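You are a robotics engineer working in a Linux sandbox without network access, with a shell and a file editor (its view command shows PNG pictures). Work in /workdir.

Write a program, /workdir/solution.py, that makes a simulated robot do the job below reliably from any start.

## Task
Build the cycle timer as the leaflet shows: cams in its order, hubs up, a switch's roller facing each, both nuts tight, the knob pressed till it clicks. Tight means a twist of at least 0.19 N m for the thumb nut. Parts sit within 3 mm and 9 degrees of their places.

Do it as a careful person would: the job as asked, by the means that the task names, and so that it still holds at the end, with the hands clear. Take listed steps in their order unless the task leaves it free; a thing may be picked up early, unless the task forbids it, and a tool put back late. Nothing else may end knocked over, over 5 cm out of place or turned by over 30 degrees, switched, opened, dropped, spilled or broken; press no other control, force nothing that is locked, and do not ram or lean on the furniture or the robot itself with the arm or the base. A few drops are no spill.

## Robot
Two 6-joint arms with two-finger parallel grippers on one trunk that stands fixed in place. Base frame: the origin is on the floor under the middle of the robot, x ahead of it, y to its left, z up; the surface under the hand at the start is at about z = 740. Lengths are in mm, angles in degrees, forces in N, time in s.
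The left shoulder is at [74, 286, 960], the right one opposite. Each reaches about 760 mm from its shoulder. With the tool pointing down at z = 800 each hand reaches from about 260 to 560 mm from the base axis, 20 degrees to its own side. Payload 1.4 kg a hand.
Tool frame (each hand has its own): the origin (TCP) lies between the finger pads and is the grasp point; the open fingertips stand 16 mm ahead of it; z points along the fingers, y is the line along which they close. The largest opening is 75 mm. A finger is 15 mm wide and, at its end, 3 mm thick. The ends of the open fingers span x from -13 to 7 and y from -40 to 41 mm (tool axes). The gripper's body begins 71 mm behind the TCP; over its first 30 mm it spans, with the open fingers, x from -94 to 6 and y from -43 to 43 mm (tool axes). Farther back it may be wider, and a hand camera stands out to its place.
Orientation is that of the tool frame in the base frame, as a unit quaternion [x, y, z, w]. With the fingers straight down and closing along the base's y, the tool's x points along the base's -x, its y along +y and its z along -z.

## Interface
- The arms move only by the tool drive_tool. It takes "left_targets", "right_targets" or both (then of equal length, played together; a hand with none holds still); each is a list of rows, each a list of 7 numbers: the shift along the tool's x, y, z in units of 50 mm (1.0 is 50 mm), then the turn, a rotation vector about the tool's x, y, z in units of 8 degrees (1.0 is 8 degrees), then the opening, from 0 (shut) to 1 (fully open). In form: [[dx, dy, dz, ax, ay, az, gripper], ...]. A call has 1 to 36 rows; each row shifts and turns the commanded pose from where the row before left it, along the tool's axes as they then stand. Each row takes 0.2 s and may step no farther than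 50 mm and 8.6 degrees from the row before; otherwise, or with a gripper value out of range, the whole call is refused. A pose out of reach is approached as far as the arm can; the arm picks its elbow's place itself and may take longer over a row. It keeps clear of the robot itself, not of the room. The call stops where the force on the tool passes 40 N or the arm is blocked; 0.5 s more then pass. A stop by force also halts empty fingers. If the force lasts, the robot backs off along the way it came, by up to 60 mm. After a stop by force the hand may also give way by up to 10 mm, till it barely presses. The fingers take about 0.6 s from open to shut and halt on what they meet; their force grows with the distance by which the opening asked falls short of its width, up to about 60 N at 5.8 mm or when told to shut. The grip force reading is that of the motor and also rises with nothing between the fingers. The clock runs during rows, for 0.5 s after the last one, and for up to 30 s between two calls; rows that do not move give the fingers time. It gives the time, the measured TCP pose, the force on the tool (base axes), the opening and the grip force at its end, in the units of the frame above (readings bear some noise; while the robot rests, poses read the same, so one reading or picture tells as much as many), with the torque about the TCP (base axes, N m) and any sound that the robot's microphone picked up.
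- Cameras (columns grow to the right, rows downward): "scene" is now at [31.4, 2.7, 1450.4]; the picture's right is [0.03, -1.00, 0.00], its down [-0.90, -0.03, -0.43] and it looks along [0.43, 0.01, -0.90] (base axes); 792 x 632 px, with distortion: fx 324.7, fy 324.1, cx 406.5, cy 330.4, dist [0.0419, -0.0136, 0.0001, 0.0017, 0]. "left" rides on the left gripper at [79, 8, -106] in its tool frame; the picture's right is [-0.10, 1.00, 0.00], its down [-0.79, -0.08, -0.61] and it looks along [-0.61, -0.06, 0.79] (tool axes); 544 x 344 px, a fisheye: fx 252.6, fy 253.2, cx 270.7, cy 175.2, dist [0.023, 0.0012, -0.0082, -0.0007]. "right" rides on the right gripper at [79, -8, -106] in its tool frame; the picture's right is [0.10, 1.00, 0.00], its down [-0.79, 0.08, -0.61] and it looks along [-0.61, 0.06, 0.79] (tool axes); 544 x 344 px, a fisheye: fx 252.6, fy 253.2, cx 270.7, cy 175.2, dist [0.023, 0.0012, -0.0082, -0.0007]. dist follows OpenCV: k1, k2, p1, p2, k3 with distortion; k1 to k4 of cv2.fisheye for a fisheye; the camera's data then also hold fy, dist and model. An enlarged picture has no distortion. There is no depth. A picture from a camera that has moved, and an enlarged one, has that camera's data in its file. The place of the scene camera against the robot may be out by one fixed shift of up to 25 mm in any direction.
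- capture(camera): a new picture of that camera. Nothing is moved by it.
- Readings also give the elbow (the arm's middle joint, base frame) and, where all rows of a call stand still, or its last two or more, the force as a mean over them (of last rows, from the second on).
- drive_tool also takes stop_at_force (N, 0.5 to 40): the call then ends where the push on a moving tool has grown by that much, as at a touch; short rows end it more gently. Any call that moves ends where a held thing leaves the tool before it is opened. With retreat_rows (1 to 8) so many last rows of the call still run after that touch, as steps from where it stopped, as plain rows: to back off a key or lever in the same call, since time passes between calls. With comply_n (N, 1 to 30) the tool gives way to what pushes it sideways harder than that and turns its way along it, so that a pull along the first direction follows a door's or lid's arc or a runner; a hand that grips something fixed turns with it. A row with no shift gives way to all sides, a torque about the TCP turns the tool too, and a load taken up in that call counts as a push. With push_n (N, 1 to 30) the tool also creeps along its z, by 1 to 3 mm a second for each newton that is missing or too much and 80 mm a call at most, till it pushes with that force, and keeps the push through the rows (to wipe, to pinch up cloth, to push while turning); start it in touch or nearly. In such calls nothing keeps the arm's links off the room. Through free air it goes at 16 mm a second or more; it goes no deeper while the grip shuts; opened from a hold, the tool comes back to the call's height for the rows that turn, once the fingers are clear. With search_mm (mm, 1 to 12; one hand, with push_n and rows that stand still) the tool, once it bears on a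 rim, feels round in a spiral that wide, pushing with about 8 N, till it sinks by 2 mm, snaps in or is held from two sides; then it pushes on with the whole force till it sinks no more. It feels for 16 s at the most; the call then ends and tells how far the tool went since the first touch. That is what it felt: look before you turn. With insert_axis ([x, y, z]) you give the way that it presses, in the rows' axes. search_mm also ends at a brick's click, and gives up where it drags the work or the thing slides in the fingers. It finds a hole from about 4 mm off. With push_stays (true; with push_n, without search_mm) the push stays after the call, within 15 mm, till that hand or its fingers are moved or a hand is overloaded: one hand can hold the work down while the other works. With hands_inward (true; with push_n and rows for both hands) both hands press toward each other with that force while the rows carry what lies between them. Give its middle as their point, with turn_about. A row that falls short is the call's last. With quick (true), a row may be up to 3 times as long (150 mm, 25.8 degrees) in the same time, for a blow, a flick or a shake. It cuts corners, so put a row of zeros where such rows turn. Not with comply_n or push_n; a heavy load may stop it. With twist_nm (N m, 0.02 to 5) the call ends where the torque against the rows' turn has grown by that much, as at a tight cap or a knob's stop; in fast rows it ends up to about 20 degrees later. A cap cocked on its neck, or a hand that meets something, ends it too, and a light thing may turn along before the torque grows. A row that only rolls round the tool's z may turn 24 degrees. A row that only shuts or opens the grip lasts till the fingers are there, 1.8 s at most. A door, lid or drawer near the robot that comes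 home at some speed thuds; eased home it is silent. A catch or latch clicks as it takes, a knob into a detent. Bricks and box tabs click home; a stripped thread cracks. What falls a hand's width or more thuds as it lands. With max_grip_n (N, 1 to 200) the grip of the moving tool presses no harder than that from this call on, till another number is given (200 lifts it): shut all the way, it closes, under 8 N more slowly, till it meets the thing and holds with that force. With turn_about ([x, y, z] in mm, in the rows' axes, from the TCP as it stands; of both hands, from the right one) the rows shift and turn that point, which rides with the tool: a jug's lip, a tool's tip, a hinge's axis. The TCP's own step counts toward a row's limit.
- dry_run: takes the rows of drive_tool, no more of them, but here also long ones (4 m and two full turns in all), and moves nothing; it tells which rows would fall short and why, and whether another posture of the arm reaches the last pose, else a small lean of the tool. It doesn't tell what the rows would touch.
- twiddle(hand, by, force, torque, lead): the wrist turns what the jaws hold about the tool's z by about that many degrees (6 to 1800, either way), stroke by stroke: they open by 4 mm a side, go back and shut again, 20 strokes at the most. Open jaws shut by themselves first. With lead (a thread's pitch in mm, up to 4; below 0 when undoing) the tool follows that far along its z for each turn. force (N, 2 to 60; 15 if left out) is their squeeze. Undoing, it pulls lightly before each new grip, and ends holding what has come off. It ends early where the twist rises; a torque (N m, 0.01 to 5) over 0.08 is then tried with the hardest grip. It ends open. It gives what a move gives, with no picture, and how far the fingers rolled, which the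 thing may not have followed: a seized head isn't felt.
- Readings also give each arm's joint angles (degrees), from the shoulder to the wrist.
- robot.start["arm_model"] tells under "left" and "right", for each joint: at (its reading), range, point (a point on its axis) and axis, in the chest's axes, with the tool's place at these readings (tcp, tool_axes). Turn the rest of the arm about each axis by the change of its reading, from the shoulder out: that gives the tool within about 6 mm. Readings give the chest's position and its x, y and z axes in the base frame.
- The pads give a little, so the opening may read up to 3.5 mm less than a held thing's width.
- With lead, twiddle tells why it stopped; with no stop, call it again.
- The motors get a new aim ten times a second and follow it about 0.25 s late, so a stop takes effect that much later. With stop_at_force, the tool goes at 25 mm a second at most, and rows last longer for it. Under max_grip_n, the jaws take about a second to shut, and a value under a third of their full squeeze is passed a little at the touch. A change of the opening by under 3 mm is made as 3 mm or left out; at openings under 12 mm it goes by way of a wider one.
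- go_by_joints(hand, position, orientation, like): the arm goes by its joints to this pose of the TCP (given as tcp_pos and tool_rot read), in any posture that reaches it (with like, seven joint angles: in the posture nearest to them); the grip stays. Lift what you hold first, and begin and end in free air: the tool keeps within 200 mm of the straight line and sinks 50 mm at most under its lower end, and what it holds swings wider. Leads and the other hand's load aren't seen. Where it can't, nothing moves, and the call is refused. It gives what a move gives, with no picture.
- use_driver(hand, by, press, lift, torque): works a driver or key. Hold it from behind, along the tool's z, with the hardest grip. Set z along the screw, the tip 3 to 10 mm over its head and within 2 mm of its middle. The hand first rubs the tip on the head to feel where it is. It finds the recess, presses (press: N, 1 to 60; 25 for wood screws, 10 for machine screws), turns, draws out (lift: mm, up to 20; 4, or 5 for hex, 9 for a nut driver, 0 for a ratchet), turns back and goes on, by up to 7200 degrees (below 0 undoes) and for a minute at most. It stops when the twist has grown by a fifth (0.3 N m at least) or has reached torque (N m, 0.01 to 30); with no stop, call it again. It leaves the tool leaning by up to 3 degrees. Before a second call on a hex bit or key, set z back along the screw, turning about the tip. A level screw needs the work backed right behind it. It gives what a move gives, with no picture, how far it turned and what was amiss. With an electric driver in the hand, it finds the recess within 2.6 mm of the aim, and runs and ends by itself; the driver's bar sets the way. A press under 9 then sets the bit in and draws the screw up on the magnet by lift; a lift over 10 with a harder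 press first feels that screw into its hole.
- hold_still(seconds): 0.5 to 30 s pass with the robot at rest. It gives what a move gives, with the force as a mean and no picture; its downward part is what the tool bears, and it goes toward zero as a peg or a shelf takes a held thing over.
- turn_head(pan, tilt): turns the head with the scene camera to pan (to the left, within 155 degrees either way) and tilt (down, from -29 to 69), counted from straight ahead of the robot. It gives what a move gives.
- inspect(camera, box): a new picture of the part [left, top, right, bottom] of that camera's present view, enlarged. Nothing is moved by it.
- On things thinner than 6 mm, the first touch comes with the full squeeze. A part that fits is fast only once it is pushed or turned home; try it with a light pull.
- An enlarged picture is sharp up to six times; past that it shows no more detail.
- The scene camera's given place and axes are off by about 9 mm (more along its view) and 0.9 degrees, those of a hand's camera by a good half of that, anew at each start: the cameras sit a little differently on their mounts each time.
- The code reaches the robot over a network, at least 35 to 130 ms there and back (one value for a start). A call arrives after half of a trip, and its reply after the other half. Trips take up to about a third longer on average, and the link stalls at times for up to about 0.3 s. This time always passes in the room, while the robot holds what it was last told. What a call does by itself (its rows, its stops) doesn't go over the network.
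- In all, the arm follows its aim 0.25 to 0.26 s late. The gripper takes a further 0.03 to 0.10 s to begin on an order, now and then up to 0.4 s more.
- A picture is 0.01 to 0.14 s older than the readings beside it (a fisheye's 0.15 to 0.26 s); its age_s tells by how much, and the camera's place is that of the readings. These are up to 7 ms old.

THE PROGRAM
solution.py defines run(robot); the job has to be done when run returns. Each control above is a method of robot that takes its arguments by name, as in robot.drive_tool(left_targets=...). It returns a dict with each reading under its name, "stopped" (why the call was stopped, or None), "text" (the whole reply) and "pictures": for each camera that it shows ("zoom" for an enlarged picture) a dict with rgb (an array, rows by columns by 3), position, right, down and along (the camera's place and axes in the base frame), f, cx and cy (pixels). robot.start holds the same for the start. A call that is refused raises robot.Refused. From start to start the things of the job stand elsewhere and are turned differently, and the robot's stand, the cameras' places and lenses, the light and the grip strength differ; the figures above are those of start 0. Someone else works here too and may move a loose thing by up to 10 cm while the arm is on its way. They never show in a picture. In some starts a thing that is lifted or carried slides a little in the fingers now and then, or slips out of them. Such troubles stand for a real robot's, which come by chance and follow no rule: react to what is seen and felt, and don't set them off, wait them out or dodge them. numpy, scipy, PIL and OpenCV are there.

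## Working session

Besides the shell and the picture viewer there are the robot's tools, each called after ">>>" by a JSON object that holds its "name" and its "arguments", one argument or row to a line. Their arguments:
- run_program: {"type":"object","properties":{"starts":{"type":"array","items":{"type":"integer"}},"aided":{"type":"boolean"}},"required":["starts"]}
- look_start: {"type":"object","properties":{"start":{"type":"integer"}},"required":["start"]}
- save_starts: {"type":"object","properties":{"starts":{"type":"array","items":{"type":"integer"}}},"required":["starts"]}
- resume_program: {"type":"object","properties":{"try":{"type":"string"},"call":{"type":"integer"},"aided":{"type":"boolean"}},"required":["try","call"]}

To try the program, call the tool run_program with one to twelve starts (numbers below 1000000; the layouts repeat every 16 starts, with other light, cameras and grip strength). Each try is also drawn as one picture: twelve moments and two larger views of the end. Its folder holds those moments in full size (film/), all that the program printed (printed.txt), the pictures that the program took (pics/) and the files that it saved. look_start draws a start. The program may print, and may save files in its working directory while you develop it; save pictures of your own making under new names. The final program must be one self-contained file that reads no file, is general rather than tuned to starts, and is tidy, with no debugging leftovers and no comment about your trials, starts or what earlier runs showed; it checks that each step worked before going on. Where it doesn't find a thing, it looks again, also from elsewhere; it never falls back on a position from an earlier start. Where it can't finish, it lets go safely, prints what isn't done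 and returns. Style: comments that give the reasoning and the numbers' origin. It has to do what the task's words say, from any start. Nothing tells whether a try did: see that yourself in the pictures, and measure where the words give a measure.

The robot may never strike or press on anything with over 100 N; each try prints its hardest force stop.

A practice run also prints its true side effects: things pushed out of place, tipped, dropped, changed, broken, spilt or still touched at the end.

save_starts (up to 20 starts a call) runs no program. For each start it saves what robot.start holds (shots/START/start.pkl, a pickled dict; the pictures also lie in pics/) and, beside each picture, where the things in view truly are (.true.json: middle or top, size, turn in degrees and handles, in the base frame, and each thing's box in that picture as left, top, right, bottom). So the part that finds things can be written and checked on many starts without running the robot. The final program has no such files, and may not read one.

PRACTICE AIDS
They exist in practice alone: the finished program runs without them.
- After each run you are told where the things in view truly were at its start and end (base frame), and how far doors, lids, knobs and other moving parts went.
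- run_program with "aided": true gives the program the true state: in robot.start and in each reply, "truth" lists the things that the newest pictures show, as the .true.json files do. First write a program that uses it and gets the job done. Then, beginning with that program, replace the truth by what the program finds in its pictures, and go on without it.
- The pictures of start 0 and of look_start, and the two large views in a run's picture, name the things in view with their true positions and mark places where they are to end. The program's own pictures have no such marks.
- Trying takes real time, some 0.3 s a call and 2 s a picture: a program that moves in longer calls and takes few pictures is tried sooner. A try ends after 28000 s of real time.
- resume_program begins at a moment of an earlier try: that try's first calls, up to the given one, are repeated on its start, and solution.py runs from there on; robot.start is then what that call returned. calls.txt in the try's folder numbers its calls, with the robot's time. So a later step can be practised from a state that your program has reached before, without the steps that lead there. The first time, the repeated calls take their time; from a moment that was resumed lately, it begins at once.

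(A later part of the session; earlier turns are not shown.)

```bash
cd /workdir
cat > dev/core.py <<'EOF'
import numpy as np, pickle, time, os, sys, cv2
from scipy.spatial.transform import Rotation as Rot
np.set_printoptions(precision=2, suppress=True, linewidth=170)
rad, deg = np.radians, np.degrees
def rx(a):
    c,s=np.cos(rad(a)),np.sin(rad(a)); return np.array([[1,0,0],[0,c,-s],[0,s,c]])
def ry(a):
    c,s=np.cos(rad(a)),np.sin(rad(a)); return np.array([[c,0,s],[0,1,0],[-s,0,c]])
def rz(a):
    c,s=np.cos(rad(a)),np.sin(rad(a)); return np.array([[c,-s,0],[s,c,0],[0,0,1]])
def pose(R=None,p=(0,0,0)):
    T=np.eye(4)
    if R is not None: T[:3,:3]=R
    T[:3,3]=p; return T
def inv(T):
    return pose(T[:3,:3].T,-T[:3,:3].T@T[:3,3])
def rotvec(R): return deg(cv2.Rodrigues(np.ascontiguousarray(R[:3,:3]))[0].ravel())
def rotmat(v): return cv2.Rodrigues(rad(np.asarray(v,float)))[0]
def apply(T,P): return np.asarray(P)@T[:3,:3].T+T[:3,3]
def wrap(a): return (a+180)%360-180
def down(yaw,pitch=0): return rz(yaw)@ry(180+pitch)
SIDE={'left':1,'right':-1}
TOOL=np.array([44.,0,166.3])
LO=np.array([-148,-88,2,-88,-88,-118.]); HI=np.array([148,118,175,88,88,118.])
def fk(h,q):
    a=rad([q[1],q[1]+q[2]-13.76,q[1]+q[2]+q[3]]); L=np.array([264,252.2,74])
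    Z=rz(q[0]); W=np.array([60,300*SIDE[h],960])+Z@[20+L@np.sin(a),0,L@np.cos(a)]
    R=Z@ry(q[1]+q[2]+q[3])@rx(-q[4])@rz(q[5])
    return pose(R,W+R@TOOL)
def ik(h,T):
    W=T[:3,3]-T[:3,:3]@TOOL-[60,300*SIDE[h],960]
    az=deg(np.arctan2(W[1],W[0])); M=rz(-az)@T[:3,:3]
    b=deg(np.arcsin(np.clip(M[1,2],-1,1))); t=deg(np.arctan2(M[0,2],M[2,2]))%360; c=deg(np.arctan2(M[1,0],M[1,1]))
    u=np.hypot(W[0],W[1])-20-74*np.sin(rad(t)); v=W[2]-74*np.cos(rad(t))
    k=(u*u+v*v-264**2-252.2**2)/(2*264*252.2)
    if abs(k)>1: return None
    e=np.arccos(k); q2=deg(np.arctan2(u,v)-np.arctan2(252.2*np.sin(e),264+252.2*np.cos(e))); q3=deg(e)+13.76
    return np.array([az,q2,q3,t-q2-q3,b,c])
def feasible(q,m=2): return q is not None and (q>LO+m).all() and (q<HI-m).all()
def project(cam,P):
    d=np.asarray(P,float)-cam['position']
    return pixel(cam,np.stack([d@cam['right'],d@cam['down'],d@cam['along']],-1))
def pixel(cam,C):
    m=cam.get('model'); x,y,z=C[...,0],C[...,1],C[...,2]
    if m=='fisheye':
        k=cam['dist']; r=np.maximum(np.hypot(x,y),1e-9); t=np.arctan2(r,z); s=t*(1+k[0]*t**2+k[1]*t**4+k[2]*t**6+k[3]*t**8)/r; a,b=x*s,y*s
    else:
        a,b=x/z,y/z
        if m:
            k=cam['dist']; r2=a*a+b*b; s=1+k[0]*r2+k[1]*r2*r2+k[4]*r2**3
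            a,b=a*s+2*k[2]*a*b+k[3]*(r2+2*a*a), b*s+k[2]*(r2+2*b*b)+2*k[3]*a*b
    return np.stack([cam['cx']+cam['f']*a,cam['cy']+cam.get('fy',cam['f'])*b],-1)
def campose(cam):
    R=np.stack([cam['right'],cam['down'],cam['along']],1); U,_,V=np.linalg.svd(R)
    return pose(U@V,cam['position'])
class Bot:
    def __init__(s, robot):
        s.r=robot; s.last=robot.start; s.log=[]; s.n=0; s.note=None; s.cams=dict(robot.start['pictures'])
    def call(s,name,**k):
        t=time.time(); r=getattr(s.r,name)(**k); s.n+=1
        if 'left_tcp_pos' in r: s.last=r
        s.log.append(dict(n=s.n,name=name,args=k,note=s.note,reply={a:b for a,b in r.items() if a!='pictures'},pics={c:{a:b for a,b in p.items() if a!='rgb'} for c,p in r.get('pictures',{}).items()},last={a:b for a,b in s.last.items() if a not in('pictures','truth','text')}))
        s.dt=time.time()-t
        return r
    def save(s): pickle.dump(s.log,open('log.pkl','wb'))
def read_pose(r,h): return pose(Rot.from_quat(r[h+'_tool_rot']).as_matrix(),r[h+'_tcp_pos'])
def nominal_mount(h):
    s=SIDE[h]; R=np.array([[-0.10*s,1.0,0],[-0.79,-0.08*s,-0.61],[-0.61,-0.06*s,0.79]]).T; U,_,V=np.linalg.svd(R)
    return pose(U@V,[79,8*s,-106])
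class Arm:
    def __init__(s,b,h):
        s.b=b;s.h=h;s.cmd=s.T(); s.g=1.; s.lens={k:v for k,v in b.r.start['pictures'][h].items() if k!='rgb'} if h in b.r.start.get('pictures',{}) else None
    def T(s): return read_pose(s.b.last,s.h)
    def q(s): return ik(s.h,s.T())
    def rows(s,path):
        out=[]
        for T in path:
            D=inv(s.cmd)@T; out.append([*map(float,D[:3,3]/50),*map(float,rotvec(D)/8),float(s.g)]); s.cmd=T
        return out
    def drive(s,path,**k):
        rows=s.rows(path)
        for i in range(0,len(rows),36): r=s.b.call('drive_tool',**{s.h+'_targets':rows[i:i+36]},**k)
        s.b.log[-1]['cmd']=s.cmd.copy()
        return r
    def line(s,A,B,step=45,turn=8):
        D=inv(A)@B; v=rotvec(D); n=max(1,int(np.ceil(np.linalg.norm(D[:3,3])/step)),int(np.ceil(np.linalg.norm(v)/turn)))
        return [A@pose(rotmat(v*i/n),D[:3,3]*i/n) for i in range(1,n+1)]
    def jpath(s,A,B):
        qa,qb=ik(s.h,A),ik(s.h,B); n=1
        while True:
            P=[A]+[fk(s.h,qa+(qb-qa)*i/n) for i in range(1,n+1)]
            if all(np.linalg.norm((inv(a)@b)[:3,3])<48 and np.linalg.norm(rotvec(inv(a)@b))<8.3 for a,b in zip(P,P[1:])): return P[1:]
            n+=1
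    def zoom(s,P,size,T=None):
        C=apply(inv((s.T() if T is None else T)@nominal_mount(s.h)),P); u,v=pixel(s.lens,C); w=max(45,size/np.linalg.norm(C)*252/2)
        u=np.clip(u,w,544-w); v=np.clip(v,min(w,171),344-min(w,171))
        return s.b.call('inspect',camera=s.h,box=[int(u-w),int(max(0,v-w)),int(u+w),int(min(344,v+w))])
EOF
cat > dev/e3.py <<'EOF'
def run(robot):
    b = Bot(robot); t0=time.time()
    try: go(b)
    finally:
        b.save(); print('real',t0%10000,time.time()%10000)
def go(b):
    things=b.r.start['truth']; T={t['name']:t for t in things}
    L=Arm(b,'left'); R=Arm(b,'right')
    park={h:pose(down(60*SIDE[h]),[200,560*SIDE[h],1000]) for h in SIDE}
    R.drive(R.jpath(R.cmd,park['right']))
    F=np.array(T['timer frame']['centre']); F[2]=790
    rng=np.random.default_rng(int(F[0]))
    def tour(A,n):
        k=0
        for _ in range(4000):
            yaw=rng.uniform(-130,130)+ (-20 if A.h=='left' else 45); pitch=rng.choice([0,0,0,rng.uniform(-25,20)])
            X=pose(down(yaw,pitch)@rx(rng.choice([0,0,rng.uniform(-15,15)])),F+[*rng.uniform(-50,50,2),rng.uniform(110,150)])
            q=ik(A.h,X)
            if not feasible(q,3): continue
            C=apply(inv(X@nominal_mount(A.h)),F); u,v=pixel(A.lens,C)
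            if not 75<v<125: continue
            if k and abs(q[5]-A.q()[5])>100: continue
            P=A.jpath(A.cmd,X)
            if min(p[2,3] for p in P)<895: continue
            A.drive(P+[X]); b.note='frame'; A.zoom(F,200); b.note=None
            k+=1
            if k==n: break
        print(A.h,'frame views',k)
    def visit(A,c,size,note,yaws=(0,)):
        c=np.array(c,float); az=deg(np.arctan2(c[1]-300*SIDE[A.h],c[0]-60))
        for y in yaws:
            for pitch in (0,-10,-20,-30,-40):
                Rm=rz(az)@ry(180+pitch)@rz(y); X=pose(Rm,c+[0,0,45]); up=pose(Rm,c+[0,0,160])
                if feasible(ik(A.h,X)) and feasible(ik(A.h,up)): break
            else: continue
            A.drive(A.jpath(A.cmd,up)+A.line(up,X)+[X]); b.note=note; A.zoom(c,size); b.note=None
            A.drive(A.line(X,up))
    tour(L,16)
    for t in things:
        if t['centre'][1]>180 and np.hypot(*(np.array(t['centre'])-F)[:2])>125: visit(L,t['centre'],80,t['name'])
    L.drive(L.jpath(L.cmd,park['left']))
    for t in things:
        if t['centre'][1]<=180 and np.hypot(*(np.array(t['centre'])-F)[:2])>125: visit(R,t['centre'],190 if 'plate' in t['name'] else 80,t['name'])
    R.drive(R.jpath(R.cmd,park['right']))
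EOF
cat dev/core.py dev/e3.py > solution.py; python3 - <<'EOF'
import sys; sys.path.insert(0,'/workdir/dev')
from core import *
L=pickle.load(open('/workdir/runs/005_start1/log.pkl','rb'))
for e in L[:3]+L[-2:]:
    for h in SIDE:
        r=e[4]; T=read_pose(r,h); q=ik(h,T); print(h,q,np.array(r[h+'_joint angles']),np.abs(fk(h,q)-T).max().round(5))
d=pickle.load(open('/workdir/shots/0/start.pkl','rb'))
for s in (0,1,2):
  d=pickle.load(open(f'/workdir/shots/{s}/start.pkl','rb'))
  for h in SIDE:
    D=inv(nominal_mount(h))@inv(read_pose(d,h))@campose(d['pictures'][h]); print(s,h,D[:3,3],rotvec(D))
EOF
```

```text
left [-27.33   9.37  96.71  73.77   0.46 -27.33] [27.3  9.3  0.  96.8 73.7 90.5 27.3] 0.0
right [-61.35  14.37  83.58  81.71  -0.33  -1.25] [-61.3  14.4   0.   83.6  81.8  90.3  -1.3] 0.0
left [-18.18  34.51  72.83  72.73   0.58 -18.07] [18.2 34.6  0.  72.7 72.8 90.6 18.1] 0.0
right [-61.32  14.39  83.56  81.71  -0.33  -1.22] [-61.3  14.4   0.   83.5  81.7  90.3  -1.3] 0.0
left [-19.59  34.76  72.19  72.94   0.4  -17.98] [19.6 34.7  0.  72.2 72.9 90.4 18. ] 0.0
right [-61.32  14.39  83.56  81.71  -0.33  -1.22] [-61.3  14.4   0.   83.5  81.7  90.3  -1.3] 0.0
left [-17.89  35.89  71.86  72.83   0.29 -18.01] [17.9 35.9  0.  71.8 72.9 90.4 18. ] 0.0
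right [-61.33  14.41  83.53  81.72  -0.33  -1.23] [-61.3  14.4   0.   83.5  81.7  90.3  -1.3] 0.0
left [-17.89  35.89  71.86  72.83   0.29 -18.01] [17.9 35.9  0.  71.8 72.9 90.4 18. ] 0.0
right [-61.33  14.41  83.53  81.72  -0.33  -1.23] [-61.3  14.4   0.   83.5  81.7  90.3  -1.3] 0.0
0 left [ 0.06 -0.69  0.23] [-0.    0.11 -0.13]
0 right [ 0.54 -0.83  0.22] [-0.02 -0.01  0.15]
1 left [ 0.61 -0.59  0.39] [-0.18 -0.09 -0.18]
1 right [ 0.62 -1.41  0.53] [-0.1  -0.08  0.02]
2 left [ 0.34 -0.63  0.41] [-0.14  0.03 -0.1 ]
2 right [ 0.42 -0.84  0.43] [-0.14 -0.03  0.16]
```

>>> {"name": "run_program", "arguments": {
  "starts": [1,6],
  "aided": true
}}

```text
start 1: the program ran to its end; ended at 100 s after 77 calls; force stops 1, the hardest at 51 N; side effects: none; picture: runs/006_start1/film.png
truly, at the start (base frame, mm): timer frame middle [456.0, 196.0, 799.0], turned -179.0 degrees; ratchet wheel middle [299.0, 306.0, 744.0], turned -43.0 degrees; switch spacer middle [302.0, 186.0, 744.0], turned -39.0 degrees; blue cam middle [530.0, 443.0, 745.0], turned -15.0 degrees; micro switch middle [465.0, -183.0, 745.0], turned -3.0 degrees; green cam middle [507.0, 31.0, 745.0], turned -60.0 degrees; micro switch middle [315.0, -242.0, 745.0], turned -28.0 degrees; yellow cam middle [429.0, 405.0, 745.0], turned -96.0 degrees; micro switch middle [322.0, -143.0, 745.0], turned 10.0 degrees; red cam middle [384.0, 308.0, 745.0], turned 65.0 degrees; micro switch middle [381.0, -77.0, 745.0], turned 134.0 degrees; white cam middle [539.0, 322.0, 745.0], turned 51.0 degrees; micro switch middle [401.0, 25.0, 745.0], turned -44.0 degrees; top plate middle [588.0, -55.0, 753.0], turned -82.0 degrees; cycle dial middle [363.0, 473.0, 744.0], turned -91.0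 degrees; thumb nut middle [606.0, 77.0, 748.0], turned -70.0 degrees
truly, at the end (base frame, mm): timer frame middle [456.0, 196.0, 799.0], turned -179.0 degrees; ratchet wheel middle [299.0, 306.0, 744.0], turned -43.0 degrees; switch spacer middle [302.0, 186.0, 744.0], turned -39.0 degrees; blue cam middle [530.0, 443.0, 745.0], turned -15.0 degrees; micro switch middle [465.0, -183.0, 745.0], turned -3.0 degrees; green cam middle [507.0, 31.0, 745.0], turned -60.0 degrees; micro switch middle [315.0, -242.0, 745.0], turned -28.0 degrees; yellow cam middle [429.0, 405.0, 745.0], turned -96.0 degrees; micro switch middle [322.0, -143.0, 745.0], turned 10.0 degrees; red cam middle [384.0, 308.0, 745.0], turned 65.0 degrees; micro switch middle [381.0, -77.0, 745.0], turned 134.0 degrees; white cam middle [539.0, 322.0, 745.0], turned 51.0 degrees; micro switch middle [401.0, 25.0, 745.0], turned -44.0 degrees; top plate middle [588.0, -55.0, 753.0], turned -82.0 degrees; cycle dial middle [363.0, 473.0, 744.0], turned -91.0 degrees; thumb nut middle [606.0, 77.0, 748.0], turned -70.0 degrees
left frame views 16
real 7569.413512468338 7691.391066074371

start 6: the program ran to its end; ended at 92 s after 71 calls; force stops 0; side effects: none; picture: runs/006_start6/film.png
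truly, at the start (base frame, mm): timer frame middle [377.0, 137.0, 799.0], turned -85.0 degrees; ratchet wheel middle [430.0, 297.0, 744.0], turned 82.0 degrees; switch spacer middle [575.0, -140.0, 744.0], turned -37.0 degrees; blue cam middle [387.0, 424.0, 745.0], turned -51.0 degrees; micro switch middle [403.0, -12.0, 745.0], turned -61.0 degrees; green cam middle [280.0, 158.0, 745.0], turned 47.0 degrees; micro switch middle [312.0, -131.0, 745.0], turned 58.0 degrees; yellow cam middle [281.0, 249.0, 745.0], turned -86.0 degrees; micro switch middle [322.0, -42.0, 745.0], turned -160.0 degrees; red cam middle [536.0, 157.0, 745.0], turned 137.0 degrees; micro switch middle [236.0, -105.0, 745.0], turned -74.0 degrees; white cam middle [472.0, 386.0, 745.0], turned -68.0 degrees; micro switch middle [365.0, -266.0, 745.0], turned 45.0 degrees; top plate middle [479.0, -39.0, 753.0], turned -81.0 degrees; cycle dial middle [357.0, 516.0, 744.0], turned -128.0 degrees; thumb nut middle [472.0, 135.0, 748.0], turned -97.0 degrees
truly, at the end (base frame, mm): timer frame middle [377.0, 137.0, 799.0], turned -85.0 degrees; ratchet wheel middle [430.0, 297.0, 744.0], turned 82.0 degrees; switch spacer middle [575.0, -140.0, 744.0], turned -37.0 degrees; blue cam middle [387.0, 424.0, 745.0], turned -51.0 degrees; micro switch middle [403.0, -12.0, 745.0], turned -61.0 degrees; green cam middle [280.0, 158.0, 745.0], turned 47.0 degrees; micro switch middle [312.0, -131.0, 745.0], turned 58.0 degrees; yellow cam middle [281.0, 249.0, 745.0], turned -86.0 degrees; micro switch middle [322.0, -42.0, 745.0], turned -160.0 degrees; red cam middle [536.0, 157.0, 745.0], turned 137.0 degrees; micro switch middle [236.0, -105.0, 745.0], turned -74.0 degrees; white cam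 middle [472.0, 386.0, 745.0], turned -68.0 degrees; micro switch middle [365.0, -266.0, 745.0], turned 45.0 degrees; top plate middle [479.0, -39.0, 753.0], turned -81.0 degrees; cycle dial middle [357.0, 516.0, 744.0], turned -128.0 degrees; thumb nut middle [472.0, 135.0, 748.0], turned -97.0 degrees
left frame views 16
real 7569.408760309219 7678.356031656265
```

```bash
cd /workdir && cat > dev/util.py <<'EOF'
import sys; sys.path.insert(0,'/workdir/dev')
import pickle, numpy as np, cv2, glob, os
def load(run): return pickle.load(open(f'/workdir/runs/{run}/log.pkl','rb'))
def pic(run,e,c=None):
    c=c or next(iter(e['pics'])); p=dict(e['pics'][c]); p['rgb']=cv2.imread(f"/workdir/runs/{run}/pics/{e['n']:03d}_{c}.png")[:,:,::-1].copy(); return p
def montage(ims,name,cols=3,w=None,labels=None):
    w=w or ims[0].shape[1]; h=int(round(w*ims[0].shape[0]/ims[0].shape[1]))
    ims=[cv2.resize(np.ascontiguousarray(i),(w,h),interpolation=cv2.INTER_AREA if i.shape[1]>w else cv2.INTER_CUBIC) for i in ims]
    if labels:
        for i,l in zip(ims,labels): cv2.putText(i,str(l),(3,14),0,0.45,(0,0,0),3); cv2.putText(i,str(l),(3,14),0,0.45,(255,255,0),1)
    while len(ims)%cols: ims.append(np.zeros_like(ims[0]))
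    cv2.imwrite(f'/workdir/pics/{name}.png',np.vstack([np.hstack(ims[i:i+cols]) for i in range(0,len(ims),cols)])[:,:,::-1])
EOF
cd dev && python3 - <<'EOF'
from util import *
L=load('006_start1')
for e in L:
    if e['reply']['stopped']: print(e['n'],e['reply']['text'][:420],e['cmd'][:3,3],e['last']['right_tcp_pos'],e['last']['right_force'])
E=[(r,e) for r in ('006_start1','006_start6') for e in load(r) if e['note'] and e['note']!='frame']
print([(e['n'],e['note']) for r,e in E])
want=['blue cam','yellow cam','red cam','white cam','green cam','cycle dial','ratchet wheel','switch spacer','top plate']
sel=[next((r,e) for r,e in E if e['note']==w) for w in want]
montage([pic(r,e)['rgb'] for r,e in sel],'a',3,520)
sel=[(r,e) for r,e in E if e['note'] in('micro switch','thumb nut')][:6]
montage([pic(r,e)['rgb'] for r,e in sel],'b',3,520)
EOF
```

```text
37 time: 46.5
left_tcp_pos: [303.3, 184.5, 804.7]
left_tool_rot: [0.219, 0.976, 0.0, 0.003]
left_force: [0.2, -0.1, -1.5]
left_ft_torque: [-0.01, 0.02, 0.02]
left_width: 75.0
left_grasp_force: 0.0
left_joint angles: [25.4, 21.5, 0.0, 121.7, 36.3, 90.1, 0.2]
left_elbow: [164.9, 250.0, 1206.1]
right_tcp_pos: [198.3, -555.1, 1002.2]
right_tool_rot: [0.502, 0.865, -0.004, -0.003]
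right_force: [-0.6, 0.1, 0.1]
right_ft_torqu [302. 186. 789.] [198.3, -555.1, 1002.2] [-0.6, 0.1, 0.1]
[(35, 'ratchet wheel'), (38, 'switch spacer'), (41, 'blue cam'), (44, 'yellow cam'), (47, 'red cam'), (50, 'white cam'), (53, 'cycle dial'), (57, 'micro switch'), (60, 'green cam'), (63, 'micro switch'), (66, 'micro switch'), (69, 'micro switch'), (72, 'micro switch'), (75, 'top plate'), (35, 'ratchet wheel'), (38, 'blue cam'), (41, 'yellow cam'), (44, 'white cam'), (47, 'cycle dial'), (51, 'switch spacer'), (54, 'micro switch'), (57, 'micro switch'), (60, 'micro switch'), (63, 'micro switch'), (66, 'micro switch'), (69, 'top plate')][ WARN:0@0.036] global loadsave.cpp:275 findDecoder imread_('/workdir/runs/006_start1/pics/044_zoom.png'): can't open/read file: check file path/integrity
Traceback (most recent call last):
  File "<stdin>", line 9, in <module>
  File "/workdir/dev/util.py", line 5, in pic
    c=c or next(iter(e['pics'])); p=dict(e['pics'][c]); p['rgb']=cv2.imread(f"/workdir/runs/{run}/pics/{e['n']:03d}_{c}.png")[:,:,::-1].copy(); return p
                                                                 ~~~~~~~~~~~~~~~~~~~~~~~~~~~~~~~~~~~~~~~~~~~~~~~~~~~~~~~~~~~~^^^^^^^^^^
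TypeError: 'NoneType' object is not subscriptable
```

View /workdir/pics/a.png

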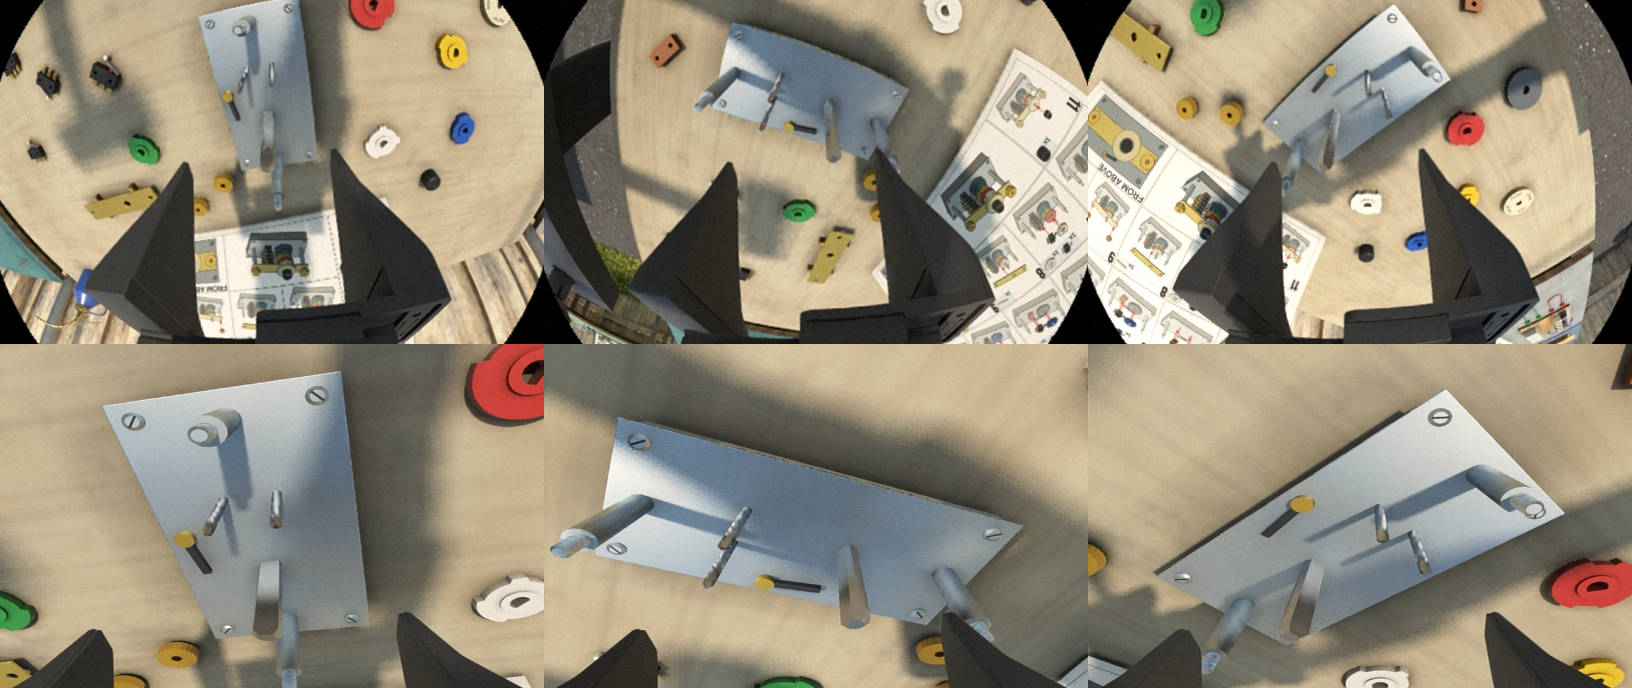

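View /workdir/pics/b.png

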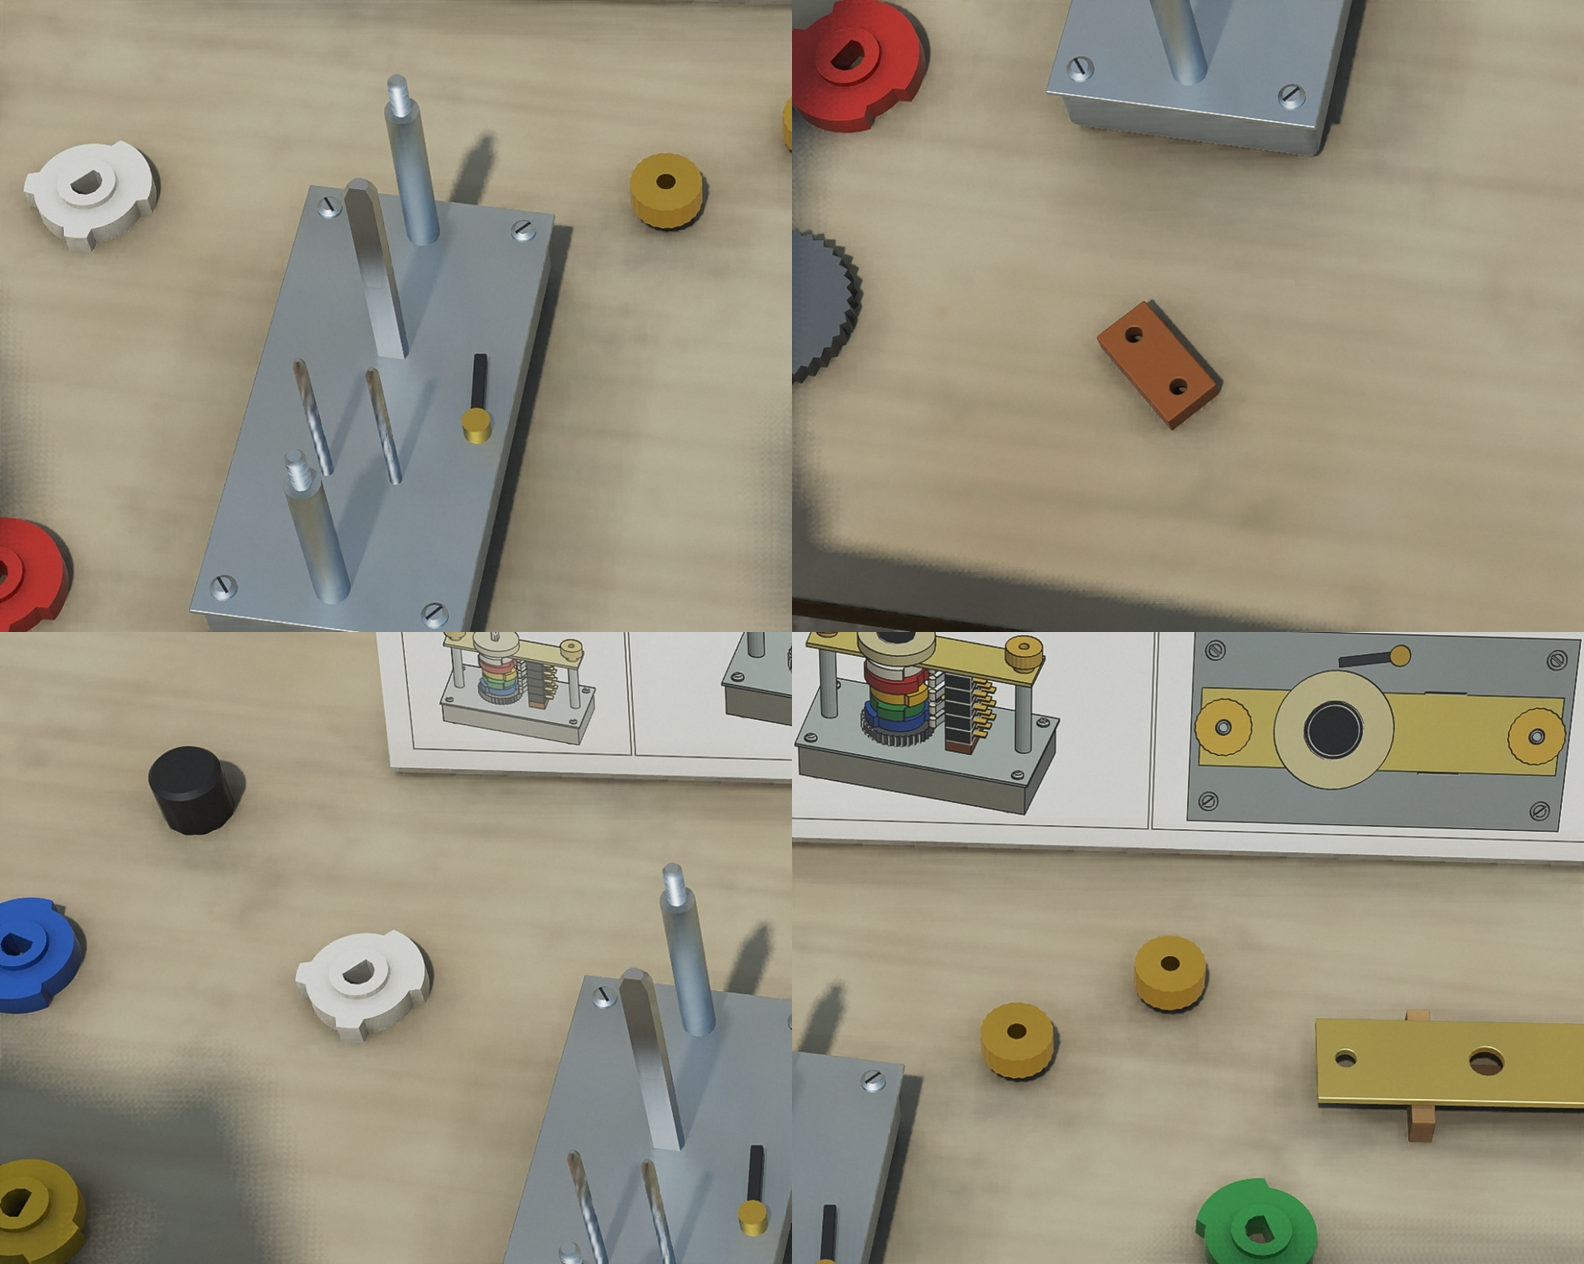

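```bash
cd /workdir && ls runs/006_start1/pics | grep png | tr '\n' ' '; echo; ls runs/006_start6/pics | grep png | tr '\n' ' '; df -h /workdir | tail -1; cd dev; python3 - <<'EOF'
from util import *
L=load('006_start1')
print(L[36]['reply']['stopped'], L[36]['reply']['text'][-500:])
EOF
```

```text
000_left.png 000_right.png 000_scene.png 004_zoom.png 006_zoom.png 008_zoom.png 011_zoom.png 013_zoom.png 015_zoom.png 018_zoom.png 020_zoom.png 022_zoom.png 025_zoom.png 027_zoom.png 029_zoom.png 032_zoom.png 034_zoom.png 036_zoom.png 039_zoom.png 041_zoom.png 045_zoom.png 048_zoom.png 052_zoom.png 056_zoom.png 059_zoom.png 063_zoom.png 068_zoom.png 071_zoom.png 075_zoom.png 079_zoom.png 082_zoom.png 086_zoom.png 089_zoom.png 
000_left.png 000_right.png 000_scene.png 004_zoom.png 006_zoom.png 008_zoom.png 011_zoom.png 013_zoom.png 015_zoom.png 018_zoom.png 020_zoom.png 022_zoom.png 025_zoom.png 027_zoom.png 030_zoom.png 032_zoom.png 034_zoom.png 037_zoom.png 039_zoom.png 042_zoom.png 045_zoom.png 049_zoom.png 052_zoom.png 056_zoom.png 061_zoom.png 065_zoom.png 069_zoom.png 072_zoom.png 076_zoom.png 079_zoom.png 083_zoom.png /dev/vda        252G  1.5G   80G   2% /
stopped in row 8 (left hand): the force on the tool passed its limit at 51 N (the readings are from after the stop); the commanded pose is now the measured one p_force: 0.1
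right_joint angles: [-61.2, 14.0, 0.0, 83.8, 82.3, 90.5, -0.8]
right_elbow: [100.0, -373.0, 1215.9]
left joints allow a turn about the tool's z of: [120.0, -120.0]
chest position: [0.0, -0.1, 959.9]
chest axes: [[1.0, 0.0, 0.0], [0.0, 1.0, 0.0], [0.0, 0.0, 1.0]]
head pan, tilt: [9.7, 60.9]
stops so far: 1, the hardest at 51 N
stopped in row 8 (left hand): the force on the tool passed its limit at 51 N (the readings are from after the stop); the commanded pose is now the measured one
```

```bash
cd /workdir/dev && python3 - <<'EOF'
s=open('util.py').read()
s=s.replace("def load(run): return pickle.load(open(f'/workdir/runs/{run}/log.pkl','rb'))","""def load(run):
    L=pickle.load(open(f'/workdir/runs/{run}/log.pkl','rb'))
    fs=sorted((f for f in glob.glob(f'/workdir/runs/{run}/pics/*.png') if not os.path.basename(f).startswith('000')),key=lambda f:int(os.path.basename(f).split('_')[0]))
    E=[e for e in L if e['pics']]
    for e,f in zip(E,fs[len(fs)-len(E):]): e['file']=f
    return L""")
s=s.replace("""cv2.imread(f"/workdir/runs/{run}/pics/{e['n']:03d}_{c}.png")""","cv2.imread(e['file'])")
open('util.py','w').write(s)
EOF
python3 - <<'EOF'
from util import *
E=[(r,e) for r in ('006_start1','006_start6') for e in load(r) if e['note'] and e['note']!='frame']
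want=['blue cam','yellow cam','red cam','white cam','green cam','cycle dial','ratchet wheel','switch spacer','top plate']
sel=[next((r,e) for r,e in E if e['note']==w) for w in want]
montage([pic(r,e)['rgb'] for r,e in sel],'c1',3,480)
sel=[(r,e) for r,e in E if e['note'] in('micro switch','thumb nut')][:6]
montage([pic(r,e)['rgb'] for r,e in sel],'c2',3,520)
EOF
```

```text
(no output)
```

View /workdir/pics/c1.png

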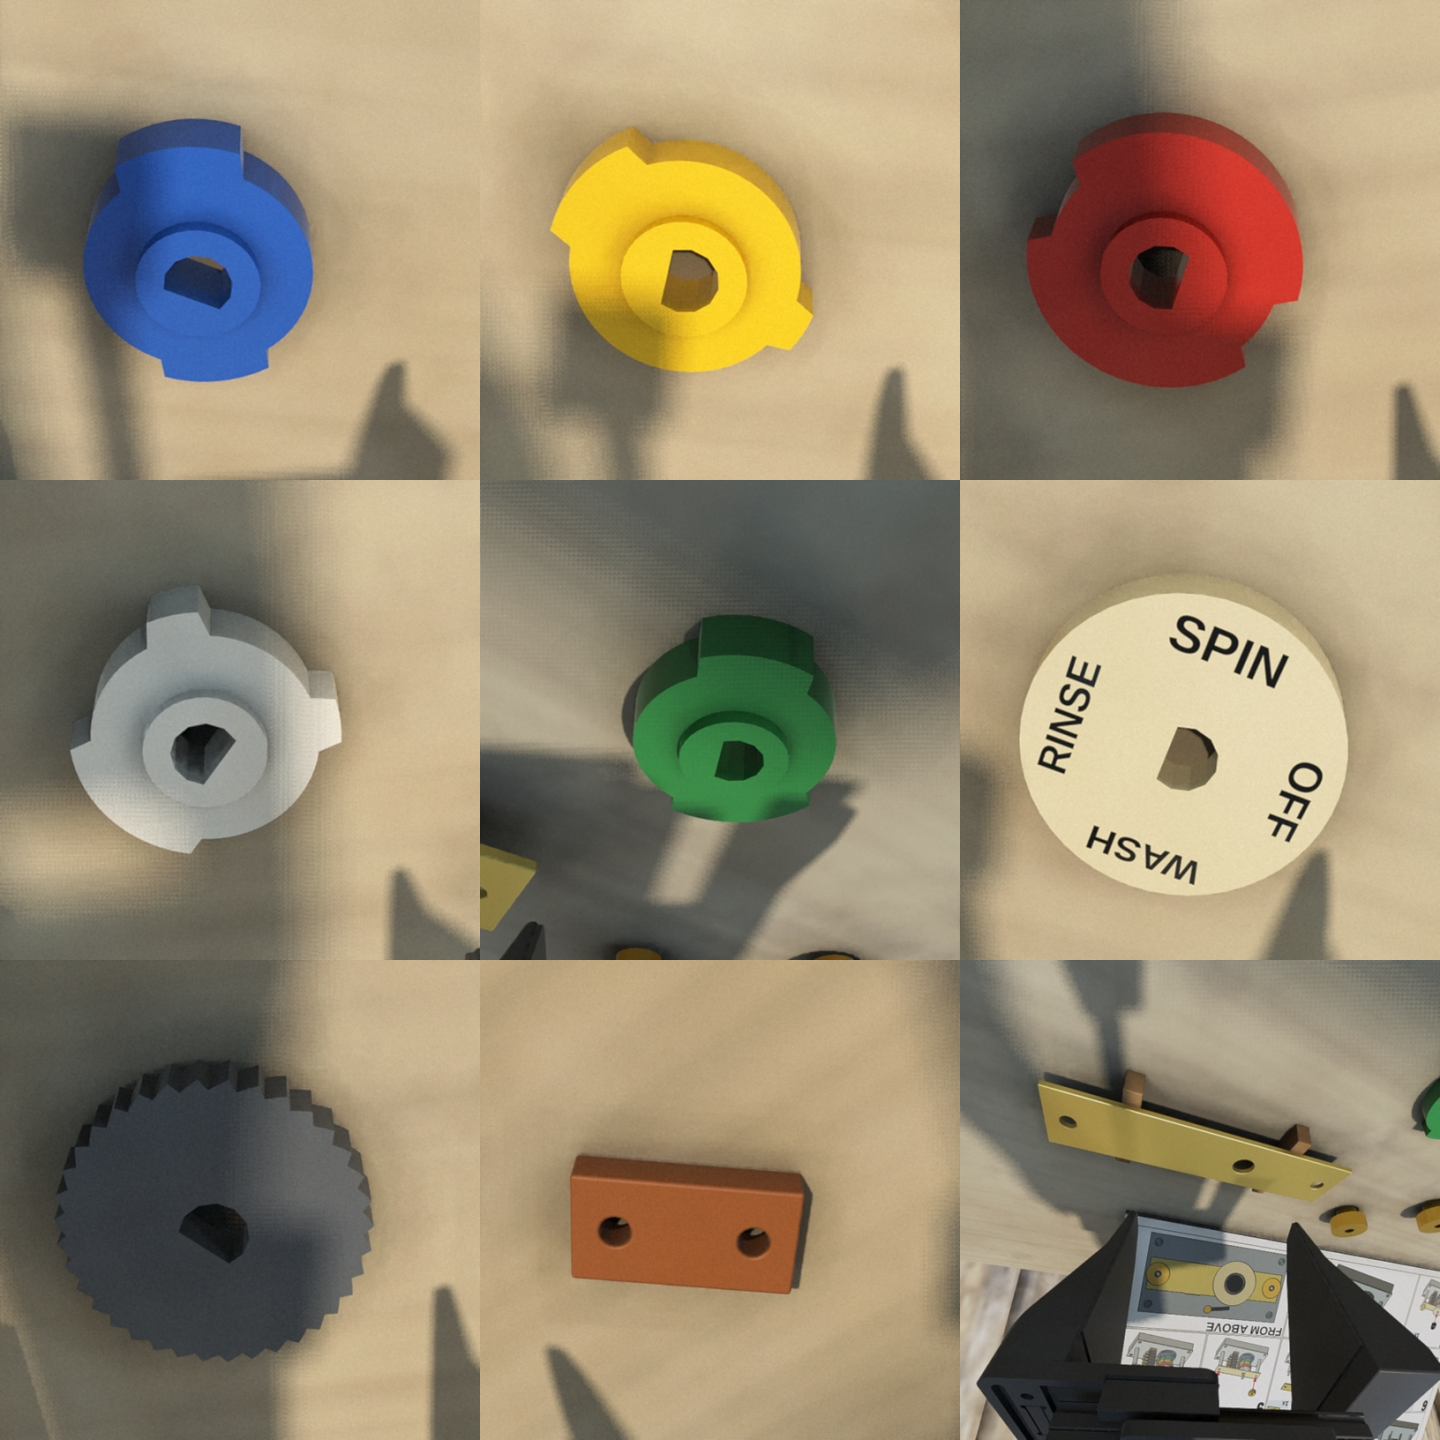

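View /workdir/pics/c2.png

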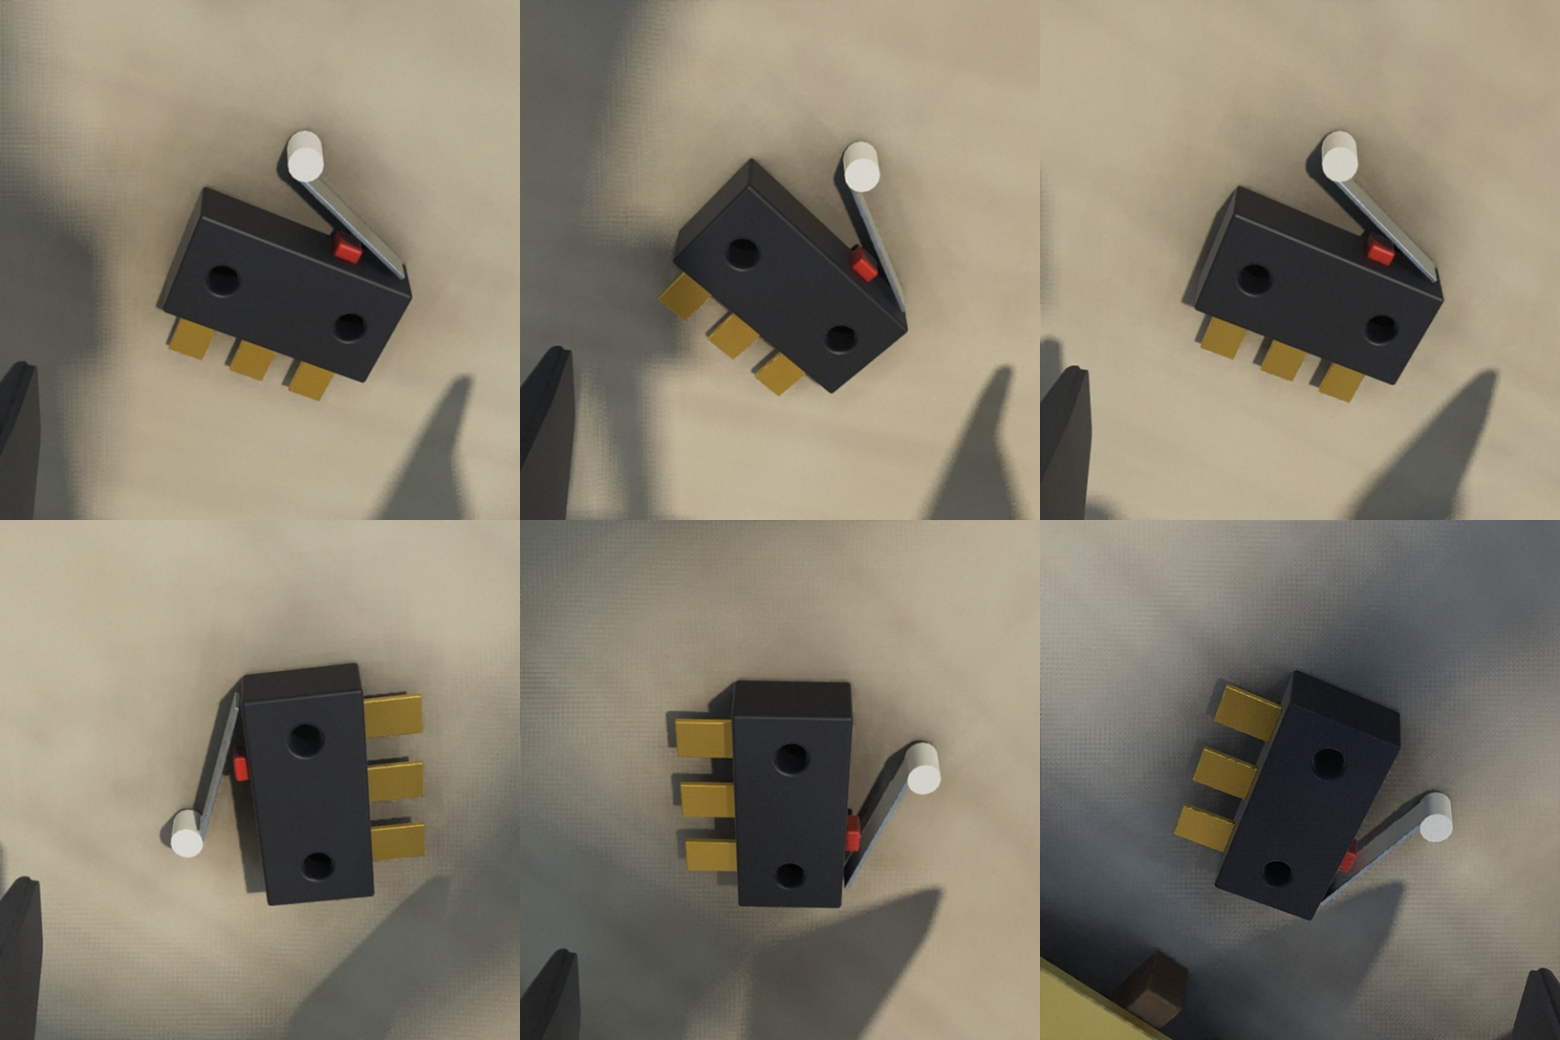

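```bash
cd /workdir/dev && python3 - <<'EOF'
from util import *
from core import *
import json
cam=json.load(open('../runs/003_start1/pics/004_zoom.json')); cam={k:np.array(v) for k,v in cam.items()}
c2=json.load(open('../runs/003_start1/pics/005_zoom.json'))
def n(u,v,c=cam): return np.array([(u-c['cx'])/c['f'],(v-c['cy'])/c['f'],1.])
# frame: X towards pins' post (near), Y to pawl side (right in the picture)
obj=np.array([[-82,-42,0],[-82,42,0],[82,-42,0],[82,42,0.]])
img=np.array([n(311,185),n(554,214),n(190,609),n(1316-792,126,c2)])[:,:2]
ok,r,t=cv2.solvePnP(obj,img.astype(float),np.eye(3),None,flags=cv2.SOLVEPNP_IPPE)
r,t=cv2.solvePnPRefineLM(obj,img.astype(float),np.eye(3),None,r,t)
T=pose(cv2.Rodrigues(r)[0],t.ravel()); print(campose(cam)@T)
C=inv(T)
def plane(u,v,z=0): d=C[:3,:3]@n(u,v); return C[:3,3]+d*(z-C[2,3])/d[2]
for name,foot,top in (('postA',(424,233),(397,83)),('postA sh',(424,233),(402,110)),('postB',(333,590),(295,457)),('postB sh',(333,590),(302,481)),('shaft',(393,348),(358,186)),('pin1',(328,469),(298,361)),('pin2',(396,479),(372,370)),('pawlpost',(477,432),(476,419))):
    p=plane(*foot); zs=np.arange(0,120,.1); e=[np.linalg.norm(plane(*top,z)[:2]-p[:2]) for z in zs]; print(name,p,zs[np.argmin(e)],min(e).round(2))
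for s in ((329,207),(523,231),(223,587),(434,614)): print('screw',plane(*s,1.5))
print('pawl',plane(480,355,7),plane(478,405,7))
E=[(r,e) for r in ('006_start1','006_start6') for e in load(r) if e['note']=='frame']
montage([pic(r,e)['rgb'] for r,e in E[0:32:6]],'c1',3,520)
EOF
```

```text
[[ -1.     0.03   0.   439.8 ]
 [ -0.03  -1.    -0.01 202.07]
 [  0.    -0.01   1.   772.6 ]
 [  0.     0.     0.     1.  ]]
postA [-67.93   0.12  -0.  ] 78.0 0.05
postA sh [-67.93   0.12  -0.  ] 64.9 0.02
postB [69.13 -0.06  0.  ] 79.60000000000001 0.31
postB sh [69.13 -0.06  0.  ] 66.3 0.3
shaft [-21.19  -0.48   0.  ] 86.80000000000001 0.21
pin1 [ 26.83 -11.25  -0.  ] 62.6 0.13
pin2 [27.31 10.87  0.  ] 63.2 0.26
pawlpost [ 6.42 32.86 -0.  ] 7.800000000000001 0.37
screw [-72.77 -33.33   1.5 ]
screw [-72.52  33.13   1.5 ]
screw [ 73.76 -33.45   1.5 ]
screw [73.55 32.8   1.5 ]
pawl [-18.21  29.62   7.  ] [ 0.59 32.66  7.  ]
```

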